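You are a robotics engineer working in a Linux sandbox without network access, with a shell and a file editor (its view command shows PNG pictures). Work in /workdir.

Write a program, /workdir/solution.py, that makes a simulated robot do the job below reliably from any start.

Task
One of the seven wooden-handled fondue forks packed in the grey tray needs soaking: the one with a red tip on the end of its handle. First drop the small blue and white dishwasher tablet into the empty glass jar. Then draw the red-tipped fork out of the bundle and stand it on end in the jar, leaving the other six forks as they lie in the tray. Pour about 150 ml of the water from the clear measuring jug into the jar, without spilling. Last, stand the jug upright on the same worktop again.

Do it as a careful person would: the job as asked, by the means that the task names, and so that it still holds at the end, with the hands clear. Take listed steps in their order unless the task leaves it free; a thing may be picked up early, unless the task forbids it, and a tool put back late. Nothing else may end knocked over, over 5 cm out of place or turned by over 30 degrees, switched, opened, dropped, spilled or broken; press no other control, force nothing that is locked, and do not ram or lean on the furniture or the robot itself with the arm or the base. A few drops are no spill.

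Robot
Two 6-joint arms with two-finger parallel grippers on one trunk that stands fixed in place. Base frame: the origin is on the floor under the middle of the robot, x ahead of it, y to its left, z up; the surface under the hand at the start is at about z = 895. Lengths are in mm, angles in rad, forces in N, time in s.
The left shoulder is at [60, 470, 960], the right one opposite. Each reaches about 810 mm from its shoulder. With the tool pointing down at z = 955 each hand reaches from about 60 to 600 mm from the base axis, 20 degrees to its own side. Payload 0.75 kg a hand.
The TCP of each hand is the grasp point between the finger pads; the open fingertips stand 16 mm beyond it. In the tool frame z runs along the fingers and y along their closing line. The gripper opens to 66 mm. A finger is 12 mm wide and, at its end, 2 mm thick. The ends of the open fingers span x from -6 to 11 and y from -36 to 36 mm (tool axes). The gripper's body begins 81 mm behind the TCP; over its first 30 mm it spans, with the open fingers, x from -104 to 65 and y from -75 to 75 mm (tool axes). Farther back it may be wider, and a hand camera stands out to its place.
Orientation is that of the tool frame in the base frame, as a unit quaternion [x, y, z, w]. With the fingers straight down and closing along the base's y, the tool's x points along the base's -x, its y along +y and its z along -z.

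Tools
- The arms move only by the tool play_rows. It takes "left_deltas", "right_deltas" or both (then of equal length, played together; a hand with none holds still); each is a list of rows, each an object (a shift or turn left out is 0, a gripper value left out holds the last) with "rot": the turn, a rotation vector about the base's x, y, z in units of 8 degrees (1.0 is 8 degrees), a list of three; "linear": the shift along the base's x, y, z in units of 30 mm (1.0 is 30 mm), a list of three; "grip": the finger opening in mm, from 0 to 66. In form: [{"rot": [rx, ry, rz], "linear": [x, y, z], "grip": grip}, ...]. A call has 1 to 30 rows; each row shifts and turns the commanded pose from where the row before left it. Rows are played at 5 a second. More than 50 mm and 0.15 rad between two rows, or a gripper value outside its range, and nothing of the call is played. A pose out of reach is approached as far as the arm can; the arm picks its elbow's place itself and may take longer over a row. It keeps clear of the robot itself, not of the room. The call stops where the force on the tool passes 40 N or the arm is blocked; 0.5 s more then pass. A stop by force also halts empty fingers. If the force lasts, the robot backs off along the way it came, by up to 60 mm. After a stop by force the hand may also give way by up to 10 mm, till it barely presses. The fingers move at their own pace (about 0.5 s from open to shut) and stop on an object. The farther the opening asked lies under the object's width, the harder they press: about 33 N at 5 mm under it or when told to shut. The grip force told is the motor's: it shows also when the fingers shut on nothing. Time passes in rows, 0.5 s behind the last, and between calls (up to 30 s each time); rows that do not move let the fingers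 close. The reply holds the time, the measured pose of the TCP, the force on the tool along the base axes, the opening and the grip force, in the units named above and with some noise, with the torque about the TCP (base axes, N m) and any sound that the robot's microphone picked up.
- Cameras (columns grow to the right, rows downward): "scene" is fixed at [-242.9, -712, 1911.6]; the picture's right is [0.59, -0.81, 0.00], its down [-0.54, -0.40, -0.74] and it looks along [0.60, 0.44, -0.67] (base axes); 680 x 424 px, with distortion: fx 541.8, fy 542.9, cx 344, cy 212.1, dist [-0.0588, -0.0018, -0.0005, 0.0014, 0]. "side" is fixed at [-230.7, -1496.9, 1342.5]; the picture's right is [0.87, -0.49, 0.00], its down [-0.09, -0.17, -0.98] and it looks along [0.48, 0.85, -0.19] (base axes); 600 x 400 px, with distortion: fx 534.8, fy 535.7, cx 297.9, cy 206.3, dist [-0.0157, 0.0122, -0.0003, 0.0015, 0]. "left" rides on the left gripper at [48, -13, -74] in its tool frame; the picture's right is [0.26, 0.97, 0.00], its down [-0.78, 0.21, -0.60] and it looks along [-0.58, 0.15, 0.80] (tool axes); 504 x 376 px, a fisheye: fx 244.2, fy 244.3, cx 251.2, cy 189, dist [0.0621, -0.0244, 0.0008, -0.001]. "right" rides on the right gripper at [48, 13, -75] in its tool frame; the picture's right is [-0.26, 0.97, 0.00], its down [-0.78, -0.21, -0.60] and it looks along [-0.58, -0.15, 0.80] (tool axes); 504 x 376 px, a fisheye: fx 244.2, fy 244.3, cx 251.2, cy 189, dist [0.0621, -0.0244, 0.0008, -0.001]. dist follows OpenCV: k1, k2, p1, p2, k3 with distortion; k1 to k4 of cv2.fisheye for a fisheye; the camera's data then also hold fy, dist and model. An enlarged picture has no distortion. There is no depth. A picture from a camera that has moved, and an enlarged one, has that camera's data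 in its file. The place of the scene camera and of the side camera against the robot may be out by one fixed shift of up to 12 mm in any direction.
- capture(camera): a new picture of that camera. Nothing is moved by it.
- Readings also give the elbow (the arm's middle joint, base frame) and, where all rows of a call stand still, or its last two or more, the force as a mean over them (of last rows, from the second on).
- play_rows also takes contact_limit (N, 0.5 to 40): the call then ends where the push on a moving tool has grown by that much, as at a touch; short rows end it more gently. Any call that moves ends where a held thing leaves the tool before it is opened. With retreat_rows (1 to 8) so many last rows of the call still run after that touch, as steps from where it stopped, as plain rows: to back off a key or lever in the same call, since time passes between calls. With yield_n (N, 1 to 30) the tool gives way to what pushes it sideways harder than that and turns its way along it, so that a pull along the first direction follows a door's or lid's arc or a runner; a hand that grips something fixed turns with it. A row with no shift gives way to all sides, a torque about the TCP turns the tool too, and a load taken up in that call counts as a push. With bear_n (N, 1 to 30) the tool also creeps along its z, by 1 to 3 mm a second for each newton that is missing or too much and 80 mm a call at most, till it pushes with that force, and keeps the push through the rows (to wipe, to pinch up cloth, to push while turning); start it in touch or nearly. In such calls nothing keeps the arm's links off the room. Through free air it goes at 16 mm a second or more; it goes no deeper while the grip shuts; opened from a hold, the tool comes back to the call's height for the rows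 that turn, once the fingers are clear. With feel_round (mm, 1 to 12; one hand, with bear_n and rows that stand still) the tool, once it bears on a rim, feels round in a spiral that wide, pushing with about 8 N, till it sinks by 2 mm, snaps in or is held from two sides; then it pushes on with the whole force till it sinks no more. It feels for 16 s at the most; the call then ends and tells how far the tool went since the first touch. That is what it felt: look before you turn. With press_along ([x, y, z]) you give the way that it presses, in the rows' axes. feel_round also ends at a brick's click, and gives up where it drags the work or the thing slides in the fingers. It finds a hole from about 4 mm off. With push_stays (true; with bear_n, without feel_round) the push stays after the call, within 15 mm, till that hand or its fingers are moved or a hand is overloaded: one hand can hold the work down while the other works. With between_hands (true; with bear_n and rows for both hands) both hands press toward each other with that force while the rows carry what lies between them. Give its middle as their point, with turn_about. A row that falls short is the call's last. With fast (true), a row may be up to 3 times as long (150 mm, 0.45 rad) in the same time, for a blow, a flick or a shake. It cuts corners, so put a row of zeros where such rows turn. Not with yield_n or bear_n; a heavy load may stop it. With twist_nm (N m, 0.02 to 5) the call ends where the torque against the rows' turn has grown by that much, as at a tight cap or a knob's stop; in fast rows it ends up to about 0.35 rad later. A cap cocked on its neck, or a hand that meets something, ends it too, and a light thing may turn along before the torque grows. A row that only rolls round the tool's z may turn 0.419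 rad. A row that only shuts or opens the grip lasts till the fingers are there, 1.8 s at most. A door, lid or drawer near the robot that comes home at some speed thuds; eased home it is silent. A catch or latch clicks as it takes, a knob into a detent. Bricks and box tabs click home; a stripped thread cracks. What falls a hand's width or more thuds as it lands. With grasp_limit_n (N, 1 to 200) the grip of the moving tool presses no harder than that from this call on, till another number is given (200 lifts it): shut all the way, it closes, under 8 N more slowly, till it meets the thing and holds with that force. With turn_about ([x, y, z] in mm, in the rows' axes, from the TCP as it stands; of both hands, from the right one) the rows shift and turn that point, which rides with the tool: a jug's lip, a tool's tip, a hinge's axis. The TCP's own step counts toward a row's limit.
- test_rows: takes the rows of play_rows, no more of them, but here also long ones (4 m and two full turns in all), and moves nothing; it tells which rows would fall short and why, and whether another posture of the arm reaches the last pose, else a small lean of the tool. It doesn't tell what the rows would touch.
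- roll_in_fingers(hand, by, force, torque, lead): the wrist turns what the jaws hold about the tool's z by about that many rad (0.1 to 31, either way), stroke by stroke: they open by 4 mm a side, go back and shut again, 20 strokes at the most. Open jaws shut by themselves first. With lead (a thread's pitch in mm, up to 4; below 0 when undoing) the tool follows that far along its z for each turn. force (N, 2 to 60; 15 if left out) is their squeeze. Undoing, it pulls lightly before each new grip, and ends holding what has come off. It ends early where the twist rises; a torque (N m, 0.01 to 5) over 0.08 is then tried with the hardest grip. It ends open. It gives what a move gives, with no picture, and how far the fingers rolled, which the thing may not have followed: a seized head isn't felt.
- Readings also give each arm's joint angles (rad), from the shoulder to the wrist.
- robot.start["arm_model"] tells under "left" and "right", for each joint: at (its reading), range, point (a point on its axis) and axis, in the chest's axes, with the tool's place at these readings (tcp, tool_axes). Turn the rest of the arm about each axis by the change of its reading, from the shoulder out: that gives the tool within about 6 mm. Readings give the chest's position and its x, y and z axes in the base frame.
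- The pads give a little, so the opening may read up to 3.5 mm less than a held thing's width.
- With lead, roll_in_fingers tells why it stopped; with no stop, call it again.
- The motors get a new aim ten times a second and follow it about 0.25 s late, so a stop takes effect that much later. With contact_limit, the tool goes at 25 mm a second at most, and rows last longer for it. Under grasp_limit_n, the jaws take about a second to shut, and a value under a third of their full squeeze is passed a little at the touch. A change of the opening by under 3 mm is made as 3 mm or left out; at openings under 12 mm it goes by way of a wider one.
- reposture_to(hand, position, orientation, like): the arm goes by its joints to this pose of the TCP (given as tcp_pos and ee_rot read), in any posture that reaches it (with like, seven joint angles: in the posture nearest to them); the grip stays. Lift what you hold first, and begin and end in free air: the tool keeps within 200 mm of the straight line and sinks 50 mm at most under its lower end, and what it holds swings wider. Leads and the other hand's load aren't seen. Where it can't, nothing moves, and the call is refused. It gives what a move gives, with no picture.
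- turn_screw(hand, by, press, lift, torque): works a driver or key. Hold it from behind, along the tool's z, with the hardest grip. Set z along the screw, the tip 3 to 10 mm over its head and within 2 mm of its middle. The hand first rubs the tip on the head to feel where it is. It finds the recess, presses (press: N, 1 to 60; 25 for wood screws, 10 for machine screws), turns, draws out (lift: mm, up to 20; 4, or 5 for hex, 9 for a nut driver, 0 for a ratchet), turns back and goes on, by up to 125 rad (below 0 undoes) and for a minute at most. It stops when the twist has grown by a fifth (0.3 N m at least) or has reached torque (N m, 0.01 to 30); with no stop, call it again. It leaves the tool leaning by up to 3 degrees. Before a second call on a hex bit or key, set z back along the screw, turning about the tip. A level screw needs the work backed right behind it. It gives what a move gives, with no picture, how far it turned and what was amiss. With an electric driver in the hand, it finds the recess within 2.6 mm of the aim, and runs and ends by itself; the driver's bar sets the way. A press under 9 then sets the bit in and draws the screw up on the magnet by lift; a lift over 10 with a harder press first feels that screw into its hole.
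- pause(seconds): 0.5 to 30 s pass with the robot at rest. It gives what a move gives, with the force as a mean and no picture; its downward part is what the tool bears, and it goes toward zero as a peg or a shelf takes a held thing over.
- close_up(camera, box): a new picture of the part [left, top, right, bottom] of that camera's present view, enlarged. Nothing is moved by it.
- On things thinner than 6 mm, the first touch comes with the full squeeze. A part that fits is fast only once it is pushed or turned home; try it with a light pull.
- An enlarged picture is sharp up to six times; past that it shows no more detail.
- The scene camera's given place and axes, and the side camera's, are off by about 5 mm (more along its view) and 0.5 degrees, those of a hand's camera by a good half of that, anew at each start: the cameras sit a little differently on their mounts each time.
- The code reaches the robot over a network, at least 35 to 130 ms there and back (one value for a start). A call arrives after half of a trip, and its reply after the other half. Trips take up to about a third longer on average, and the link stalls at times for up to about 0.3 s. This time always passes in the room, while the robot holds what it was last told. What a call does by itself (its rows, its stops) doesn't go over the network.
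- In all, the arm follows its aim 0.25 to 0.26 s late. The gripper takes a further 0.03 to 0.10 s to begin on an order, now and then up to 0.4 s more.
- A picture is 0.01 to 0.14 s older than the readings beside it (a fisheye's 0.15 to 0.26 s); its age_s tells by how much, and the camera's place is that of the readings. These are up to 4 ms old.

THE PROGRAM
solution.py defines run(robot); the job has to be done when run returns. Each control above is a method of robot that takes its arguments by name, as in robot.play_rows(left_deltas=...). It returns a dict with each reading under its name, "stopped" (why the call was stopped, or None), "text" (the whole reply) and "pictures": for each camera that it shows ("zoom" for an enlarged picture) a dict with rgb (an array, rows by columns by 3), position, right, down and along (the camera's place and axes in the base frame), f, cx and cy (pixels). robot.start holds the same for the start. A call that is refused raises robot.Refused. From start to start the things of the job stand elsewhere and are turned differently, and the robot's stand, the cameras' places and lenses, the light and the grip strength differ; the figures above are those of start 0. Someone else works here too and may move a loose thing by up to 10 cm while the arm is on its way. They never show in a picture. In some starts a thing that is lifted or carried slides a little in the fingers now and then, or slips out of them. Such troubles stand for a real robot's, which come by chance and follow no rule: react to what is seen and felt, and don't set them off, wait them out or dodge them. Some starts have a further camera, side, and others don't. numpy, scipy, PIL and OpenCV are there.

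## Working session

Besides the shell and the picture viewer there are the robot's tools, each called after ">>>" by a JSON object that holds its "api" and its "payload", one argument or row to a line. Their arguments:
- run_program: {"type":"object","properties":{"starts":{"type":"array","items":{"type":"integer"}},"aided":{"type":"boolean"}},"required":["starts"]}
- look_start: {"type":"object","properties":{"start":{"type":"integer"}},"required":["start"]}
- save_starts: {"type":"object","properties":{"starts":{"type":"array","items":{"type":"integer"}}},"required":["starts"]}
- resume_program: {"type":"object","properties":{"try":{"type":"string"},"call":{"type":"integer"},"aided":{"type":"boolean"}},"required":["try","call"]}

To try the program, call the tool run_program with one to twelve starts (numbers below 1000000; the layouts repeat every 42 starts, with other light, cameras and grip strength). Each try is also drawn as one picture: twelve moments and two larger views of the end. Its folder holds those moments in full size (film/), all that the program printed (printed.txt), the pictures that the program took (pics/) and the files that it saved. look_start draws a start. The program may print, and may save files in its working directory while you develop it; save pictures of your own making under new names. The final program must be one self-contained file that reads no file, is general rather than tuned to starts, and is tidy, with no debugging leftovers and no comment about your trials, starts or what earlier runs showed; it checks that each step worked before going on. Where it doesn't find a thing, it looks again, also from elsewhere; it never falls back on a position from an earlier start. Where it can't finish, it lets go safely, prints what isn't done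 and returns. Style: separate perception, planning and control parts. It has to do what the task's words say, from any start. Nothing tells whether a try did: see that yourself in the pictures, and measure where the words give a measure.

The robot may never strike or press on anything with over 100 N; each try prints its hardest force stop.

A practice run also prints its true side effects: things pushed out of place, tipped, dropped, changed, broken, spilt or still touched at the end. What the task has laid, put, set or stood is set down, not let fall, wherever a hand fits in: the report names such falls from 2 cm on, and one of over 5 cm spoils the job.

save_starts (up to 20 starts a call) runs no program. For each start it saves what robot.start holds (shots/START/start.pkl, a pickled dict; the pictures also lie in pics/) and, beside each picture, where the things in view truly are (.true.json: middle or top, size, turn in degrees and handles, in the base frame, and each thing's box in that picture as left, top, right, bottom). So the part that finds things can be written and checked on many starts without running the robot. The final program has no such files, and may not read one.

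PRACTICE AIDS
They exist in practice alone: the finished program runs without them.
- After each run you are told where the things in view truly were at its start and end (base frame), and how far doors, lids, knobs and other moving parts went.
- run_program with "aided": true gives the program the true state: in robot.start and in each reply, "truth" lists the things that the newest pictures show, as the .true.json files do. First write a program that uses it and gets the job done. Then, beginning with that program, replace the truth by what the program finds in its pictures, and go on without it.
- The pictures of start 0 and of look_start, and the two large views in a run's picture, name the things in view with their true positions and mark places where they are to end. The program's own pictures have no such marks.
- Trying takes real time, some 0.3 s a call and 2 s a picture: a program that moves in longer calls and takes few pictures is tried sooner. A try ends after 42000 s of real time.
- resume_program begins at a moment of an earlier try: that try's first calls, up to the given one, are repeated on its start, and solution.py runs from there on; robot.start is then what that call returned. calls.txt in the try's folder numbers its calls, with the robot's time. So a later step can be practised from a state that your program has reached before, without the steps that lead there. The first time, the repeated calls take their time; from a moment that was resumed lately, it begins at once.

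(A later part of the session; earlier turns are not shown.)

```bash
cd /workdir && cat parts/c_worktop.py parts/e_water.py
```

```text
# ======================================================================================
# Perception: the worktop's speckle as a ruler for every camera
# ======================================================================================

TOP = 895.0  # height of the worktop
MAP_FROM, MAP_SIZE = np.array([160, -700]), (760, 1360)  # one cell a millimetre


def on_top(xy, height=0.0):
    xy = np.asarray(xy, float)[..., :2]
    return np.concatenate([xy, np.full(xy.shape[:-1] + (1,), TOP + height)], -1)


def map_cells(step):
    x, y = [MAP_FROM[k] + (np.arange(MAP_SIZE[k] // step) + 0.5) * step - 0.5 for k in (0, 1)]
    return np.stack(np.meshgrid(x, y, indexing="ij"), -1)


def blur(image, sigma):
    return cv2.GaussianBlur(np.asarray(image, np.float32), (0, 0), sigma)


class TopView:
    """A picture laid out on the plane of the worktop."""

    def __init__(self, camera):
        cells = on_top(map_cells(4))
        pixels = camera.project(cells).astype(np.float32)
        seen = camera.sees(pixels) & ((cells - camera.position) @ camera.T[:3, 2] > 0)
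        J = np.stack([np.gradient(pixels, axis=0), np.gradient(pixels, axis=1)], -1).astype(float) / 4
        total, area = (J ** 2).sum((-1, -2)), np.abs(np.linalg.det(J))
        detail = np.sqrt(np.maximum(total - np.sqrt(np.maximum(total ** 2 - 4 * area ** 2, 0)), 0) / 2) * seen
        size = MAP_SIZE[::-1]
        self.camera = camera
        self.detail = cv2.resize(detail.astype(np.float32), size, interpolation=cv2.INTER_NEAREST)  # pixels per mm
        self.rgb = cv2.remap(camera.rgb, cv2.resize(pixels, size), None, cv2.INTER_LINEAR)
        grey = np.log(self.rgb.mean(-1, dtype=np.float32) + 12)
        self.speckle = np.clip(blur(grey, 1.0) - blur(grey, 5.0), -0.6, 0.6)
        slope = np.array(np.gradient(self.speckle))
        gx, gy = slope / np.maximum(np.hypot(*slope) / 0.12, 1)
        xx, xy, yy = blur(gx * gx, 4), blur(gx * gy, 4), blur(gy * gy, 4)
        self.grain = np.sqrt(np.maximum((xx + yy) / 2 - np.hypot((xx - yy) / 2, xy), 0))  # blind to straight edges
        self.grainy = (self.grain > 0.02) & (self.detail > 0.25)
        self.bare = (self.grain > 0.03) & (self.detail > 0.25)  # no glass in between


def white_balance(views):
    """The gains that make the worktop a middle grey in these views."""
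    colours = np.concatenate([blur(view.rgb, 4)[view.bare][::20] for view in views] + [np.full((1, 3), 100)])
    return (100 / np.median(colours, 0)).astype(np.float32)


def covered_cells(views, step):
    """The worktop's front edge, and the cells of the map in which no view shows the bare worktop."""
    bare = np.zeros(MAP_SIZE, bool)
    for view in views:
        colour = blur(view.rgb, 4)
        grey = (np.ptp(colour, axis=-1) < 0.2 * colour.max(-1)) & (colour.max(-1) < 160)
        bare |= cv2.morphologyEx((view.bare & grey).astype(np.uint8), cv2.MORPH_OPEN, np.ones((11, 11))) > 0
    share = bare.mean(1)
    front = MAP_FROM[0] + 3 + np.argmax(share > 0.4 * share.max())
    covered = cv2.resize(bare.astype(np.float32), None, fx=1 / step, fy=1 / step, interpolation=cv2.INTER_AREA) < 0.5
    return front, ndimage.binary_opening(covered, np.ones((2, 2)))


class Worktop:
    """A map of the speckle, against which a camera's true pose is found."""

    PATCH = 15

    def __init__(self, views):
        self.sum, self.weight = np.zeros(MAP_SIZE, np.float32), np.zeros(MAP_SIZE, np.float32)
        for view in views:
            self.add(view)

    def add(self, view, weight=1.0):
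        inner = cv2.distanceTransform(view.grainy.astype(np.uint8), cv2.DIST_L2, 3)
        weight = weight * np.clip(inner / 6 - 0.5, 0, 1) * np.minimum(view.detail, 1) ** 2
        self.sum += weight * view.speckle
        self.weight += weight
        self.speckle = self.sum / (self.weight + 1e-3)

    def _matches(self, view, reach, most):
        """Pairs of places, in the view and on the map, with the same speckle."""
        h = self.PATCH
        usable = cv2.blur(view.grainy.astype(np.float32), (2 * h, 2 * h)) > 0.93
        stride = int(np.clip(np.sqrt(usable.sum() / most), 8, 40))
        padded = np.pad(self.speckle, reach + h)
        pairs = []
        for i, j in np.argwhere(usable[h:-h:stride, h:-h:stride]) * stride + h:
            patch = view.speckle[i - h:i + h + 1, j - h:j + h + 1]
            around = padded[i:i + 2 * (reach + h) + 1, j:j + 2 * (reach + h) + 1]
            if around.std() < 0.02:
                continue
            r = cv2.matchTemplate(around + self._dither(around.shape), patch, cv2.TM_CCOEFF_NORMED)
            _, best, _, (b, a) = cv2.minMaxLoc(r)
            if best > 0.5 and 0 < a < 2 * reach and 0 < b < 2 * reach:
                da = (r[a - 1, b] - r[a + 1, b]) / (2 * (r[a - 1, b] + r[a + 1, b]) - 4 * best - 1e-9)
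                db = (r[a, b - 1] - r[a, b + 1]) / (2 * (r[a, b - 1] + r[a, b + 1]) - 4 * best - 1e-9)
                pairs.append((i, j, i + a + da - reach, j + b + db - reach))
        pairs = np.array(pairs).reshape(-1, 2, 2) + MAP_FROM
        return pairs[:, 0], pairs[:, 1]

    @staticmethod
    def _dither(shape):
        """Keeps the correlation defined where the map is blank."""
        return (np.indices(shape).sum(0) % 2).astype(np.float32) * 0.02

    def locate(self, camera, reaches, doubt):
        """Correct the camera's pose, thought to be off by doubt (mm); returns the matched pixels and places."""
        first = camera.T.copy()
        spread = doubt * np.array([1, 1, 1, 0.005, 0.005, 0.005])
        numbers = np.zeros(6)
        for reach in reaches:
            seen, places = self._matches(TopView(camera), reach, 150)
            agree = cv2.findHomography(seen, places, cv2.RANSAC, 4.0 if reach > 15 else 1.5)[1] if len(seen) >= 12 else None
            if agree is None or agree.sum() < 12:
                camera.T = first
                return None
            agree = agree.ravel() > 0
            pixels, places = camera.project(on_top(seen[agree])), on_top(places[agree])
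            numbers = optimize.least_squares(
                lambda n: np.r_[2 * (camera.project(places, nudged(first, n * spread)) - pixels).ravel(), n],
                numbers, loss="soft_l1").x
            camera.T = nudged(first, numbers * spread)
        return pixels, places


def finger_outline(opening):
    """The edges of the two fingers that the hand's camera sees against the room, in the tool frame."""
    edges = [([-1.7, 0, 14], [-11.3, 0, -46]), ([-1.5, 0, 16.1], [7, 0, 16.1]), ([8.8, 2, 14], [21.3, 12.8, -34])]
    return np.concatenate([strokes((np.array(edge) + [0, opening / 2 + 0.5, 0]) * [1, side, 1], 6)
                           for edge in edges for side in (-1, 1)])


def fit_mount(mount, shots):
    """The camera's true pose in the tool frame, from (picture, opening) pairs that show the fingers."""
    cameras = {}
    for shot, opening in shots:
        camera = cameras.setdefault(round(opening / 5), Camera(shot))
        camera.rgb, camera.T, camera.opening = np.maximum(camera.rgb, shot["rgb"]), mount, opening

    def outline(numbers, camera):
        return apply(mount @ inverse(nudged(mount, numbers)), finger_outline(camera.opening))

    spread = [2.5] * 3 + [0.3 * DEG] * 3
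    numbers, _ = fit_outline(outline, list(cameras.values()), np.zeros(6), spread, (7, 3, 1.5), depth=1.5)
    return nudged(mount, numbers)


class Calibration:
    """How one arm truly stands, given its readings: joint offsets, the shoulder's place and the camera's mount."""

    SPREAD = np.r_[np.array([0.8, 0.5, 0.5, 2.2, 1.6, 2.5]) * DEG, [2.5] * 3, [0.3 * DEG] * 3, [0.5] * 3]

    def __init__(self, kinematics, home, mount):
        self.kinematics, self.home, self.seat = kinematics, home, mount
        self.numbers = np.zeros(len(self.SPREAD))
        self.sightings = []  # joint readings, pixels, places on the worktop, camera

    def parts(self, numbers=None):
        """Joint offsets, shift of the shoulder, and camera mount; the tool's place reads about right at home."""
        n = (self.numbers if numbers is None else numbers) * self.SPREAD
        read, true = self.kinematics.forward(np.array([self.home, self.home + n[:6]]))[:, :3, 3]
        return n[:6], read - true + n[6:9], shifted(turned(self.seat, n[9:12], np.array([3.0, 0, 10])), n[12:])

    def camera_pose(self, q, numbers=None):
        offsets, shift, mount = self.parts(numbers)
        return shifted(self.kinematics.forward(q + offsets) @ mount, shift)

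    def add(self, q, pixels, places, camera):
        some = np.linspace(0, len(pixels) - 1, min(len(pixels), 40)).astype(int)
        self.sightings.append((q, pixels[some], places[some], camera))

    def misfit(self, numbers, move):
        errors = [(camera.project(move(places), self.camera_pose(q, numbers)) - pixels).ravel()
                  for q, pixels, places, camera in self.sightings]
        return np.concatenate(errors + [numbers])


def calibrate_together(scene_pose, calibrations):
    """Fit the scene camera's pose and the arms' offsets to the same sightings; returns that pose."""
    spread = np.r_[[9.0] * 3, [0.5 * DEG] * 3]

    def mover(numbers):
        true = nudged(scene_pose, numbers * spread)

        def move(places):
            rays = (places - scene_pose[:3, 3]) @ scene_pose[:3, :3] @ true[:3, :3].T
            return true[:3, 3] + rays * (TOP - true[2, 3]) / rays[:, 2:]
        return move

    def misfit(n):
        move = mover(n[:6])
        return np.concatenate([n[:6]] + [c.misfit(m, move) for c, m in zip(calibrations, np.split(n[6:], 2))])

    fit = optimize.least_squares(misfit, np.zeros(6 + 2 * len(Calibration.SPREAD))).x
    for calibration, numbers in zip(calibrations, np.split(fit[6:], 2)):
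        calibration.numbers = numbers
    return nudged(scene_pose, fit[:6] * spread)


# ======================================================================================
# Perception: the water. Levels are heights over a vessel's foot, volumes are in ml.
# ======================================================================================

JUG_SLICES = np.arange(4.25, JUG_HEIGHT, 0.5)  # the heights of thin layers of the jug's inside


def jug_bore(height):
    return 40 + 5 * np.asarray(height) / JUG_HEIGHT


def jug_volume(level):
    return np.interp(level, JUG_SLICES + 0.25, np.cumsum(np.pi * jug_bore(JUG_SLICES) ** 2 * 0.5e-3))


def jar_volume(level):
    return np.pi * JAR_BORE ** 2 * (level - JAR_FLOOR) * 1e-3


def brim_tilt(volume):
    """The tilt at which so much water in the jug just reaches its lip."""
    tilts, r = np.arange(88, 4, -1) * DEG, jug_bore(JUG_SLICES)
    chord = np.clip((jug_bore(JUG_HEIGHT) - (JUG_HEIGHT - JUG_SLICES) / np.tan(tilts)[:, None]) / r, -1, 1)
    kept = (r ** 2 * (np.arccos(chord) - chord * np.sqrt(1 - chord ** 2))).sum(1) * 0.5e-3
    return np.interp(volume, kept, tilts)


def wall_picture(camera, vessel, bore, heights, half):
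    """The near inside wall of a vessel, unrolled: brightness by height and bearing."""
    eye = apply(inverse(vessel), camera.position)
    angles = np.arctan2(eye[1], eye[0]) + np.linspace(-half, half, 101)
    pixels = camera.project(apply(vessel, ring(bore(heights)[:, None], heights[:, None], angles)))
    return np.log(sample(camera.rgb, pixels).mean(-1) + 10)


def jug_level(jug, cameras):
    """The level in the standing jug, where its wall turns darker upward; None if no picture shows it."""
    heights, levels = np.arange(10, 125, 0.5), []
    for camera in cameras:
        if not camera.sees(camera.project(apply(jug, jug_body_outline(apply(inverse(jug), camera.position))))).all():
            continue
        T, evidence = fit_thing(jug_body_outline, jug, [camera], (1, 1, 0), 0, (3, 2))
        wall = wall_picture(camera, T, jug_bore, heights, 50 * DEG)
        step = np.median(-ndimage.gaussian_filter1d(wall, 2, axis=0, order=1), 1)
        if evidence > SURE and step.max() > 0.008:
            def surface(numbers, _):
                return apply(T, strokes(ring(jug_bore(numbers[0]) - 0.3, numbers[0], np.linspace(0, 2 * np.pi, 37))))
            levels.append(fit_outline(surface, [camera], [heights[np.argmax(step)]], [2], (2, 1.5), 2.0)[0][0])
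    print("      levels", np.round(levels, 1))  #DBG
    return np.median(levels) if levels else None
```

```bash
cd /workdir && cat parts/d_things.py
```

```text
# ======================================================================================
# Perception: the things of the job. Each has a frame at the middle of its foot, z upward;
# the jug's spout lies along x; the fork's frame is at its red tip, with z towards the prongs.
# ======================================================================================

TABLET_SIZE = np.array([36.0, 26.0, 14.0])
JAR_HEIGHT, JAR_FLOOR, JAR_BORE, JAR_MOUTH = 125.0, 6.0, 41.0, 35.0
JAR_PROFILE = np.array([(43, 2), (44, 10), (44, 97), (38, 110), (38, JAR_HEIGHT)])  # radius, height
JUG_HEIGHT = 140.0
JUG_PROFILE = np.array([(43, 1), (48, JUG_HEIGHT)])
JUG_HANDLE = np.array([(-52, 0, 118.7), (-73, 0, 117.5), (-83, 0, 114), (-88, 0, 105), (-87.3, 0, 87),
                       (-86.7, 0, 68), (-86, 0, 50), (-82, 0, 40), (-73, 0, 34.5), (-50, 0, 30)])
HANDLE_RADIUS = 6.2
FORK_LENGTH, FORK_HANDLE, FORK_RADIUS = 246.0, 100.0, 5.0
SURE = 0.95  # the evidence under an outline that shows a vessel is there


def standing(x, y, yaw=0.0, height=0.0):
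    return pose(rotation(yaw * Z), on_top([x, y], height))


def yaw_of(T):
    return np.arctan2(T[1, 0], T[0, 0])


def ring(radius, height, angles):
    return np.stack(np.broadcast_arrays(radius * np.cos(angles), radius * np.sin(angles), height), -1)


def facing_arc(eye, radius, height, half=70 * DEG, count=8):
    """The part of a level circle that faces the eye."""
    return strokes(ring(radius, height, np.arctan2(eye[1], eye[0]) + np.linspace(-half, half, count + 1)))


def vessel_outline(profile, eye):
    """Flanks, rim and foot of a round vessel, as seen from eye in its own frame."""
    heights = np.linspace(profile[0, 1] + 4, profile[-1, 1], 9)
    radii = np.interp(heights, profile[:, 1], profile[:, 0])
    bearing, aside = np.arctan2(eye[1], eye[0]), np.arccos(np.minimum(radii / np.hypot(*eye[:2]), 0.9))
    flanks = [strokes(ring(radii, heights, bearing + side * aside)) for side in (-1, 1)]
    return np.concatenate(flanks + [strokes(ring(*profile[-1], np.linspace(0.4, 2 * np.pi - 0.4, 19))),
                                    facing_arc(eye, *profile[0])])


def tube_outline(line, radius, eye):
    """The two flanks of a round bar along a line of points."""
    pieces = strokes(line)
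    aside = radius * unit(np.cross(pieces[:, 1] - pieces[:, 0], pieces.mean(1) - eye))[:, None]
    return np.concatenate([pieces + aside, pieces - aside])


def jar_outline(eye):
    return vessel_outline(JAR_PROFILE, eye)


def jug_body_outline(eye):
    return vessel_outline(JUG_PROFILE, eye)


def jug_outline(eye):
    return np.concatenate([jug_body_outline(eye), tube_outline(JUG_HANDLE, HANDLE_RADIUS, eye)])


def tablet_outline(eye):
    """The border of the blue upper half."""
    sides = []
    for out, along in ((X, Y), (-X, Y), (Y, X), (-Y, X)):
        middle = out * TABLET_SIZE / 2
        height = TABLET_SIZE[2] / (2 if (eye - middle) @ out > 0 else 1)
        sides.append(strokes(middle + height * Z + np.outer(np.linspace(-0.4, 0.4, 4), along * TABLET_SIZE)))
    return np.concatenate(sides)


def fork_outline(eye):
    across = unit(np.cross(Z, eye)) * FORK_RADIUS * 0.7
    ends = [[[*across[:2], z], [*-across[:2], z]] for z in (0.0, 10.0)]
    return np.concatenate([tube_outline(np.outer(np.linspace(2, FORK_HANDLE - 5, 9), Z), FORK_RADIUS, eye), ends])


def fit_thing(shape, T, cameras, shift, turn, reaches, depth=3.0, about=(0, 0, 0)):
    """Refine a thing's pose, doubtful by shift (mm) and turn (rad) along the base's axes; also the evidence."""
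    spread = np.r_[np.broadcast_to(shift, 3), np.broadcast_to(turn, 3)].astype(float)
    free, pivot = spread > 0, pose(p=about)

    def moved(numbers):
        six = np.zeros(6)
        six[free] = numbers
        return nudged(T @ pivot, six) @ inverse(pivot)

    def outline(numbers, camera):
        P = moved(numbers)
        return apply(P, shape(apply(inverse(P), camera.position)))

    cameras = [c for c in cameras if c.sees(c.project(outline(0 * spread[free], c))).mean() > 0.4]
    if not cameras:
        return T, 0.0
    numbers, evidence = fit_outline(outline, cameras, 0 * spread[free], spread[free], reaches, depth)
    return moved(numbers), float(np.mean(np.sort(evidence)[::-1][:(len(evidence) + 1) // 2]))


def grid(low, high, step):
    return np.stack(np.meshgrid(*[np.arange(a, b, step) for a, b in zip(low, high)]), -1).reshape(-1, 2)


def peaks(points, scores, apart, count):
    """The best points, no two of them near each other."""
    chosen = []
    while len(chosen) < count and len(points):
        chosen.append(points[np.argmax(scores)])
        far = np.linalg.norm(points - chosen[-1], axis=1) > apart
        points, scores = points[far], scores[far]
    return chosen


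def veiled_places(views, places, count):
    """Those of some places where something round, pale and of a jar's size dims the worktop's speckle."""
    turn = np.r_[np.linspace(-90, 90, 7), [-90, 90] * 3, np.linspace(90, 270, 7)] * DEG
    height = np.r_[np.zeros(7), np.repeat([30, 60, 90], 2), np.full(7, 120)]
    scores = np.zeros(len(places))
    for view in views:
        eye = view.camera.position
        angles = np.arctan2(eye[1] - places[:, 1], eye[0] - places[:, 0])[:, None] + turn

        def behind(layer, radius):
            points = on_top(places)[:, None] + ring(radius, height, angles)
            ground = eye + (points - eye) * ((eye[2] - TOP) / np.maximum(eye[2] - points[..., 2], 1))[..., None]
            return sample(np.pad(layer[1:-1, 1:-1].astype(np.float32), 1), (ground[..., :2] - MAP_FROM)[..., ::-1])

        colour = blur(view.rgb, 3)
        pale = (np.ptp(colour, axis=-1) < 0.25 * colour.max(-1)) & (colour.max(-1) > 60) & (view.detail > 0.25)
        inside = behind(view.bare, 32) + behind(view.bare, 12)
        scores += (behind(view.bare, 57) * behind(pale & ~view.bare, 32) - 0.5 * inside).sum(1)
    return peaks(places[scores > 0], scores[scores > 0], 50, count)


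def handle_yaw(xy, cameras):
    """The jug's turn at which its handle is best seen."""
    yaws = np.arange(0, 360, 4) * DEG
    poses, total = [standing(*xy, yaw) for yaw in yaws], np.zeros(len(yaws))
    for camera in cameras:
        space = [apply(T, tube_outline(JUG_HANDLE, HANDLE_RADIUS, apply(inverse(T), camera.position))) for T in poses]
        scale = camera.focal[0] / np.linalg.norm(on_top(xy, 70) - camera.position)
        ends = camera.project(np.concatenate(space))
        score = edge_evidence(camera, ends, np.linspace(-2, 2, 7) * scale, max(4 * scale, 2.5))[0]
        score = np.minimum(np.sqrt(np.maximum(score.max(1), 0)), 1.2).reshape(len(yaws), 2, -1).min(1).mean(1)
        total += score - np.median(score)
    return yaws[np.argmax(total)]


def vessel_fits(shape, places, cameras):
    """(evidence, pose) of a round vessel fitted at each place, the best first."""
    fits = [fit_thing(shape, standing(*xy), cameras, (8, 8, 0), 0, (16, 6, 3))[::-1] for xy in places]
    return sorted(fits, key=lambda fit: -fit[0])


def with_handle(body, cameras):
    """The jug's whole pose, given that of its round body."""
    T = standing(*body[:2, 3], handle_yaw(body[:2, 3], cameras))
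    return fit_thing(jug_outline, T, cameras, (2, 2, 0), (0, 0, 0.1), (5, 2))[0]


def find_vessels(cameras, views):
    """The jar and the jug, anywhere on the worktop; None for both if one is missing."""
    places = veiled_places(views, grid([250, -430], [720, 340], 6), 5)
    pairs = [(min(a, b), a + b, jar, jug) for a, jar in vessel_fits(jar_outline, places, cameras)
             for b, jug in vessel_fits(jug_body_outline, places, cameras) if np.linalg.norm(jar[:2, 3] - jug[:2, 3]) > 80]
    weaker, _, jar, jug = max(pairs, key=lambda pair: pair[1], default=(0, 0, None, None))
    return (jar, with_handle(jug, cameras)) if weaker > SURE else (None, None)


def refind_vessel(shape, last, other, cameras):
    """A vessel that stood at last and may have been moved a hand's width, though not onto the other; or None."""
    fits = vessel_fits(shape, [last[:2, 3]], cameras)
    if fits[0][0] < SURE + 0.15:
        places = last[:2, 3] + grid([-126, -126], [127, 127], 6)
        places = places[np.linalg.norm(places - other[:2, 3], axis=1) > 80]
        fits += vessel_fits(shape, veiled_places([TopView(camera) for camera in cameras], places, 3), cameras)
        fits.sort(key=lambda fit: -fit[0])
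    print("      refind", [(round(e, 2), (T[:2, 3] - last[:2, 3]).round(1).tolist()) for e, T in fits])  #DBG
    return fits[0][1] if fits[0][0] > SURE else None


def patches(mask):
    """The pixels of each connected part of a mask."""
    _, labels, stats, _ = cv2.connectedComponentsWithStats(mask.astype(np.uint8))
    return [np.argwhere(labels == label)[:, ::-1] for label in np.flatnonzero(stats[1:, cv2.CC_STAT_AREA] >= 6) + 1]


def colour_blobs(camera, mask, height, least, most):
    """Patches of a mask with an area between least and most (mm2), as points at a height over the worktop."""
    blobs = []
    for pixels in patches(mask):
        points = camera.on_level(pixels, TOP + height)
        area = len(pixels) * (np.linalg.norm(points.mean(0) - camera.position) / camera.focal[0]) ** 2
        if least < area < most and camera.sees(pixels).all() and np.all(np.abs(points.mean(0)[:2] - [450, -50]) < [330, 560]):
            blobs.append(points)
    return blobs


def agreed(points, within):
    """The mean of the largest group of points that lie together, or None."""
    if not len(points):
        return None
    points = np.array(points)
    near = np.linalg.norm(points[:, None] - points, axis=-1) < within
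    return points[near[np.argmax(near.sum(1))]].mean(0)


def channels(camera):
    return np.moveaxis(blur(camera.rgb, 0.7) + 8, -1, 0)


def find_tablet(cameras, near=None, within=np.inf):
    """The tablet on the worktop, within some distance of a place; or None."""
    middles = []
    for camera in cameras:
        r, g, b = channels(camera)
        blue = (b > 1.35 * r) & (g > 1.15 * r) & (b > g) & (b > 70)
        middles += [blob.mean(0) for blob in colour_blobs(camera, blue, 11, 300, 1700)]
    middle = agreed([middle for middle in middles if near is None or np.linalg.norm(middle[:2] - near[:2]) < within], 15)
    if middle is None:
        return None
    fits = [fit_thing(tablet_outline, standing(*middle[:2], yaw), cameras, (4, 4, 0), (0, 0, 0.3), (6, 3, 1.5), 2.0)
            for yaw in np.arange(0, 180, 30) * DEG]
    return max(fits, key=lambda fit: fit[1])[0]


def tablet_in(jar, cameras):
    """Where on the jar's floor the tablet lies, either side up, in the jar's frame; or None."""
    places = grid([-22, -22], [23, 23], 2)
    places = np.pad(places[np.linalg.norm(places, axis=1) < 23], ((0, 0), (0, 1)))
    turn = np.arange(8) * np.pi / 4
    lump = np.concatenate([ring(11, JAR_FLOOR + 3, turn), ring(11, JAR_FLOOR + 12, turn), ring(4, JAR_FLOOR + 8, turn)])
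    shares = []
    for camera in cameras:
        pixels = camera.project(apply(jar, places[:, None] + lump))
        if camera.sees(pixels).all():
            colour = blur(camera.rgb, 1.5 * camera.focal[0] / np.linalg.norm(jar[:3, 3] - camera.position)) + 8
            floor = camera.project(apply(jar, ring(36, np.array([[10], [25]]), np.arange(24) * np.pi / 12)))
            seen = sample(colour, pixels) / np.median(sample(colour, floor), (0, 1))
            shares.append((((seen[..., 2] > 1.2 * seen[..., 0]) & (seen[..., 2] > 1)) | (seen.min(-1) > 1.22)).mean(1))
    print("      tablet shares", [round(float(s.max()), 2) for s in shares])  #DBG
    showing = [share for share in shares if share.max() > 0.7]
    if 2 * len(showing) <= len(shares):
        return None
    share = np.mean(showing, 0)
    return places[share > share.max() - 0.05].mean(0)


def red_mask(camera):
    r, g, b = channels(camera)
    return (r > 1.75 * g) & (b > 0.8 * g) & (r > 60)


def red_tips(camera, height):
    return [blob.mean(0) for blob in colour_blobs(camera, red_mask(camera), height, 30, 260)]


def red_misses(camera, tips):
    """How far each of some points lies from the nearest line of sight to something small and red."""
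    sight = tips - camera.position
    misses = np.full(len(tips), np.inf)
    for pixels in patches(red_mask(camera)):
        area = len(pixels) * (np.linalg.norm(sight, axis=1) / camera.focal[0]) ** 2
        miss = np.linalg.norm(np.cross(sight, camera.rays(pixels.mean(0))), axis=1)
        misses = np.where((area > 15) & (area < 300), np.minimum(misses, miss), misses)
    return misses


def find_fork(cameras):
    """The red-tipped fork with its handle resting on the tray's rim, or None."""
    tip = agreed([tip for camera in cameras for tip in red_tips(camera, 36)], 8)
    if tip is None:
        return None
    ways = [np.cos(7 * DEG) * heading(yaw) - np.sin(7 * DEG) * Z for yaw in np.arange(0, 360, 1.5) * DEG]
    lines = tip + np.array(ways)[:, None] * np.arange(10, FORK_HANDLE - 10, 2)[:, None]
    wood = 0
    for camera in cameras:
        r, _, b = channels(camera)
        pixels = camera.project(lines)
        wood = wood + ((sample(r / b, pixels) > 1.3) & camera.sees(pixels)).mean(1)
    way = ways[np.argmax(ndimage.gaussian_filter1d(wood, 1.5, mode="wrap"))]
    T = pose(tool_axes(way, Z), tip - 4.5 * way - Z)
    return fit_thing(fork_outline, T, cameras, (2, 2, 1), (0.01, 0.01, 0.03), (3, 1.5), 2.0)[0]


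def held_fork(expected, cameras):
    """The fork in the fingers, where it may have slid or swivelled a little; None if its red tip is not there."""
    slides = np.arange(-30, 31.0)
    misses = np.min([red_misses(camera, apply(expected, np.outer(slides + 4.5, Z))) for camera in cameras[:2]], 0)
    if misses.min() > 6:
        return None
    T = expected @ pose(p=slides[np.argmin(misses)] * Z)
    return fit_thing(fork_outline, T, cameras, 2, 0.06, (6, 3, 1.5), 2.0, about=FORK_HANDLE / 2 * Z)[0]


def leaning_fork(yaw, lean):
    """The fork in the jar's frame, with its prongs on the floor and its stem on the rim."""
    up = np.sin(lean) * heading(yaw) + np.cos(lean) * Z
    prongs = (JAR_MOUTH - 2) * heading(yaw) + JAR_HEIGHT * Z - up * (JAR_HEIGHT - JAR_FLOOR) / up[2]
    return pose(tool_axes(-up, heading(yaw + np.pi / 2)), prongs + FORK_LENGTH * up)


def standing_fork(jar, cameras):
    """How the fork leans in the jar, in the jar's frame; None unless two pictures show its red tip up there."""
    forks = np.array([leaning_fork(yaw, lean) for yaw, lean in grid([0, 2], [360, 35], 3) * DEG])
    tips = apply(jar, forks[:, :3, 3] + 4.5 * forks[:, :3, 2])
    votes = np.sum([np.maximum(1 - (red_misses(camera, tips) / 25) ** 2, 0) for camera in cameras], 0)
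    print("      standing votes", votes.max().round(2), len(cameras))  #DBG
    return forks[np.argmax(votes)] if votes.max() > 1.2 else None
```

```bash
cd /workdir && cat parts/f_space.py parts/h_posts.py
```

```text
# ======================================================================================
# Planning: the free space, and ways through it. Bodies are arrays of balls (x, y, z, radius).
# ======================================================================================

LOW = 45.0  # nothing that lies on the front of the worktop stands higher
NO_BALLS = np.zeros((0, 4))
FINGER_BALLS = np.array([(3.5, 1, 11, 5.5), (4.5, 2.5, 1, 7.5), (5, 4, -11, 10), (6, 5.5, -26, 14), (8, 7, -44, 19)])
HAND_BALLS = np.array([(0, -58, -84, 23), (0, -20, -84, 26), (0, 20, -84, 26), (0, 58, -84, 23),
                       (-84, 0, -114, 30), (-45, 0, -125, 18), (0, 0, -118, 32), (0, 0, -162, 38)], float)


def balls(points, radius):
    points = np.asarray(points, float)
    return np.concatenate([points, np.broadcast_to(radius, points.shape[:-1])[..., None]], -1)


def placed(T, body):
    """A body at a pose, or at each of many poses."""
    return balls(np.einsum("...ij,nj->...ni", T[..., :3, :3], body[:, :3]) + T[..., None, :3, 3], body[:, 3])


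def gaps(body, other):
    """The least distance between two bodies."""
    apart = np.linalg.norm(body[..., :, None, :3] - other[..., None, :, :3], axis=-1)
    return (apart - body[..., :, None, 3] - other[..., None, :, 3]).min((-1, -2), initial=np.inf)


TABLET_BALLS = balls([(-7, 0, 7), (7, 0, 7)], 16)
FORK_BALLS = balls(np.outer(np.linspace(4, FORK_LENGTH - 4, 18), Z), 7)
HANDLE_BALLS = balls(JUG_HANDLE, 9)
JUG_BALLS = np.concatenate([balls(ring(r, z, np.arange(8) * np.pi / 4), 16) for r, z in
                            ((30, 14), (32, 52), (33, 90), (35, 127))] + [HANDLE_BALLS, balls([(51, 0, 135)], 8)])


class Figure:
    """An arm as balls, with its fingers at some opening (None leaves them out) and with what it holds."""

    def __init__(self, arm, opening, held=NO_BALLS):
        self.kinematics = arm.kinematics
        camera = balls([apply(arm.mount, [0, 0, -8])], 17)
        fingers = [] if opening is None else [(FINGER_BALLS + [0, opening / 2, 0, 0]) * [1, side, 1, 1] for side in (-1, 1)]
        self.hand = np.concatenate([HAND_BALLS, camera, *fingers, held])

    def at(self, q):
        """The links and the hand at joint angles (n, 6)."""
        elbow, wrist, T, _ = self.kinematics.chain(q)
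        joints = np.stack([np.broadcast_to(self.kinematics.shoulder, elbow.shape), elbow, wrist], -2)
        shares = np.array([(1, 0, 0), (0.7, 0.3, 0), (0.35, 0.65, 0), (0, 1, 0), (0, 0.8, 0.2), (0, 0.6, 0.4),
                           (0, 0.4, 0.6), (0, 0.2, 0.8), (0, 0, 1)])
        return balls(shares @ joints, np.array([75, 50, 50, 50, 38, 36, 40, 36, 38])), placed(T, self.hand)

    def whole(self, q):
        return np.concatenate(self.at(np.atleast_2d(q)), 1).reshape(-1, 4)


def ease(kinematics, q):
    """1 in a comfortable posture, down to 0 at a joint's end, a straight wrist or a stretched elbow."""
    bend = q[..., 2] + kinematics.fore_zero - kinematics.upper_zero
    measures = [(kinematics.slack(q) - 0.04) / 0.25, (q[..., 4] - 0.2) / 0.35, (bend - 0.4) / 0.5]
    return np.nan_to_num(np.minimum(np.min(measures, 0), 1), nan=-1.0)


class Room:
    """What stands still: the wall, the cupboards over the worktop, and whatever hides the worktop's back half."""

    CELL, TALL = 10, 260.0
    BACK_HALF, CUPBOARDS, WALL = 310, 230, 600  # from the worktop's front edge
    CUPBOARD_FOOT = 1375.0

    def __init__(self, front, covered):
        self.front, self.covered = front, covered
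        back = map_cells(self.CELL)[..., 0] > front + self.BACK_HALF
        self.to_tall = ndimage.distance_transform_edt(~(covered & back)) * self.CELL - self.CELL
        self.to_covered = ndimage.distance_transform_edt(~covered) * self.CELL - self.CELL

    def _lookup(self, layer, points):
        cells = (points[..., :2] - MAP_FROM + 0.5) / self.CELL - 0.5
        return ndimage.map_coordinates(layer, np.moveaxis(cells, -1, 0), order=1, mode="nearest")

    def bare_around(self, points):
        return self._lookup(self.to_covered, np.asarray(points, float))

    def covered_near(self, centre, radius):
        """What lies on the worktop round a place, as balls."""
        cells = map_cells(self.CELL)[::2, ::2][self.covered[::2, ::2]]
        return balls(on_top(cells[np.linalg.norm(cells - centre[:2], axis=1) < radius], 15), 17)

    def distance(self, points):
        x, z = points[..., 0] - self.front, points[..., 2]
        return np.min([beside_or_over(self._lookup(self.to_tall, points), z - TOP - self.TALL),
                       beside_or_over(self.CUPBOARDS - x, self.CUPBOARD_FOOT - z), self.WALL - x], 0)


def beside_or_over(beside, over):
    """The distance from a block, given how far a point lies beside it and over it."""
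    return np.hypot(np.maximum(beside, 0), np.maximum(over, 0)) + np.minimum(np.maximum(beside, over), 0)


class Space:
    """Where a figure may go among the room, upright vessels (pose, radius, height) and other bodies."""

    def __init__(self, figure, room, vessels=(), bodies=(), low=False):
        self.figure, self.room, self.vessels, self.low = figure, room, vessels, low
        self.bodies = np.concatenate([NO_BALLS, *bodies])

    def clearance(self, q):
        """How far the figure is from touching anything, at joint angles (n, 6); -1 in a bad posture."""
        result = np.full(len(q), -1.0)
        good = ease(self.figure.kinematics, q) > 0
        links, hand = self.figure.at(q[good])
        body = np.concatenate([links[:, 2:], hand], 1)
        points, height = body[..., :3], body[..., 2] - TOP
        distances = [self.room.distance(points)]
        if self.low:
            distances.append(beside_or_over(self.room.bare_around(points), height - LOW))
            distances.append(height + 20)
        else:
            distances.append(height - LOW)
        for T, radius, top in self.vessels:
            distances.append(beside_or_over(np.linalg.norm(points[..., :2] - T[:2, 3], axis=-1) - radius, height - top))
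        result[good] = np.min([(np.min(distances, 0) - body[..., 3]).min(1), gaps(body, self.bodies),
                               gaps(hand, links[:, :7]) + 20], 0)
        return result

    def route(self, start, goal, low, high, scale, joints=lambda states: states):
        """A short way between two states by way of others between low and high, as joint angles; or None.

        scale turns a state's numbers into something like mm; joints gives the joint angles of states.
        """
        chance = np.random.default_rng(0)
        nearby = np.linspace(start, goal, 200) + chance.normal(size=(200, len(start))) * 110 / scale
        states = np.vstack([start, goal, np.clip(nearby, low, high), chance.uniform(low, high, (500, len(start)))])
        room = self.clearance(joints(states))

        def leg(a, b):
            count = int(np.abs((states[b] - states[a]) * scale).max() / 12) + 2
            return joints(np.linspace(states[a], states[b], count))

        for margin in (35, 22, 12):
            nodes = np.r_[0, 1, 2 + np.flatnonzero(room[2:] > margin + 5)[:160]]
            lengths = np.linalg.norm((states[nodes, None] - states[nodes]) * scale, axis=-1) + 60
            passed = {}
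            for _ in range(250):
                before = csgraph.dijkstra(lengths, indices=0, return_predecessors=True)[1]
                if before[1] < 0:
                    break
                way = [1]
                while way[0]:
                    way.insert(0, before[way[0]])
                for a, b in zip(way, way[1:]):
                    if (a, b) not in passed:
                        q = leg(nodes[a], nodes[b])
                        ahead = np.linalg.norm((states[nodes[a]] - states[nodes[b]]) * scale) * np.linspace(0, 1, len(q))
                        need = np.minimum(room[nodes[a]] - 2 + 0.1 * ahead, room[nodes[b]] - 2 + 0.1 * ahead[::-1])
                        if np.any(self.clearance(q) < np.minimum(need, margin)) or np.abs(np.diff(q, axis=0)).max() > 0.25:
                            lengths[a, b] = lengths[b, a] = np.inf
                            break
                        passed[a, b] = q
                else:
                    return np.concatenate([passed[a, b] for a, b in zip(way, way[1:])])
        return None

    def joint_route(self, start, goal):
        kinematics = self.figure.kinematics
        low, high = np.minimum(start, goal) - 0.6, np.maximum(start, goal) + 0.6
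        low, high = np.maximum(low, kinematics.low), np.minimum(high, kinematics.high)
        return self.route(start, goal, low, high, np.array([450, 450, 350, 170, 200, 110]))


# ======================================================================================
# Planning: from where the free hand watches the other one at the jar
# ======================================================================================


def eye_poses(centre):
    """Poses of a camera that looks at a place, and a handicap for each."""
    bearing, elevation, distance, roll, nod = [axis.ravel() for axis in np.meshgrid(
        np.arange(0, 360, 15) * DEG, np.array([18, 28, 38, 50]) * DEG, [240, 310, 390, 480, 600],
        np.array([0, 40, -40, 180, 140, -140]) * DEG, np.array([0, 15, 28]) * DEG)]
    about = Kinematics.about
    facing = about(2, bearing) @ about(1, -elevation) @ np.column_stack([Y, -Z, -X])
    T = np.tile(np.eye(4), (len(bearing), 1, 1))
    T[:, :3, :3], T[:, :3, 3] = facing @ about(2, roll) @ about(0, -nod), centre - distance[:, None] * facing[..., 2]
    return T, np.abs(distance - 280) / 300 + np.abs(elevation - 30 * DEG) * 1.5


def past_the_fingers(mount, rays):
    """Which rays from a hand's camera, in the tool's axes, lie in its picture and miss its open fingers."""
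    x, y, z = np.moveaxis(rays, -1, 0)
    right, down, along = np.moveaxis(rays @ mount[:3, :3], -1, 0)
    framed = (np.abs(np.arctan2(down, along)) < 0.68) & (np.abs(np.arctan2(right, along)) < 0.9)
    return framed & ((x > -0.42 * z) | (np.abs(mount[1, 3] - 59 * y / np.minimum(x, -1e-3)) < 29))


def unhidden(eye, points, body):
    """Which points are seen from eye past a body."""
    length = np.linalg.norm(points - eye, axis=1, keepdims=True)
    along = np.clip(unit(points - eye) @ (body[:, :3] - eye).T, 0, length)
    square = ((body[:, :3] - eye) ** 2).sum(1) - 2 * along * (unit(points - eye) @ (body[:, :3] - eye).T) + along ** 2
    return np.all(square > body[:, 3] ** 2, 1)


def plan_post(scene, worker, poses, held, sights, across=None):
    """Joint angles at which the other hand sees the jar and further sights, clear of the worker at all its poses.

    With across, a direction, it rather looks at right angles to that. None if there is no such place.
    """
    arm, centre = scene.other(worker), apply(scene.jar, 80 * Z)
    path = np.vstack([worker.q, worker.joints_along(poses)])
    eyes, handicaps = eye_poses(centre)
    tools = eyes @ inverse(arm.mount)
    q = arm.kinematics.solve(tools)
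    points = np.concatenate([apply(scene.jar, ring(40, z, np.arange(6) * np.pi / 3)) for z in (5, 40, JAR_HEIGHT)] + [sights])
    in_view = past_the_fingers(arm.mount, unit(points - eyes[:, None, :3, 3]) @ tools[:, :3, :3])
    scores = np.where(ease(arm.kinematics, q) > 0.1, 0.5 * ease(arm.kinematics, q) + 4 * in_view.mean(1) - handicaps, -np.inf)
    if across is not None:
        scores -= np.abs(unit(eyes[:, :3, 3] - centre) @ heading(across))
    space = scene.space(arm, 66, without=["other arm"] + ["jug"] * (across is not None))
    space.bodies = np.concatenate([space.bodies, Figure(worker, 44, held).whole(path)])
    clutter = scene.room.covered_near(centre, 200)
    standing_jug = placed(scene.jug, JUG_BALLS) if across is None else NO_BALLS
    screens = np.concatenate([Figure(worker, worker.opening).whole(path[[0, -1]]), clutter, standing_jug])
    choices = []
    for batch in np.array_split(np.argsort(-scores)[:np.isfinite(scores).sum()], 20):
        for k, clear in zip(batch, space.clearance(q[batch])):
            if clear > 35:
                hidden = in_view[k] & ~unhidden(eyes[k, :3, 3], points, screens)
                choices.append((scores[k] - 4 * hidden.mean() + min(clear, 70) / 140, q[k]))
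        if len(choices) > 250:
            break
    return (best(choices) or [None])[0]
```

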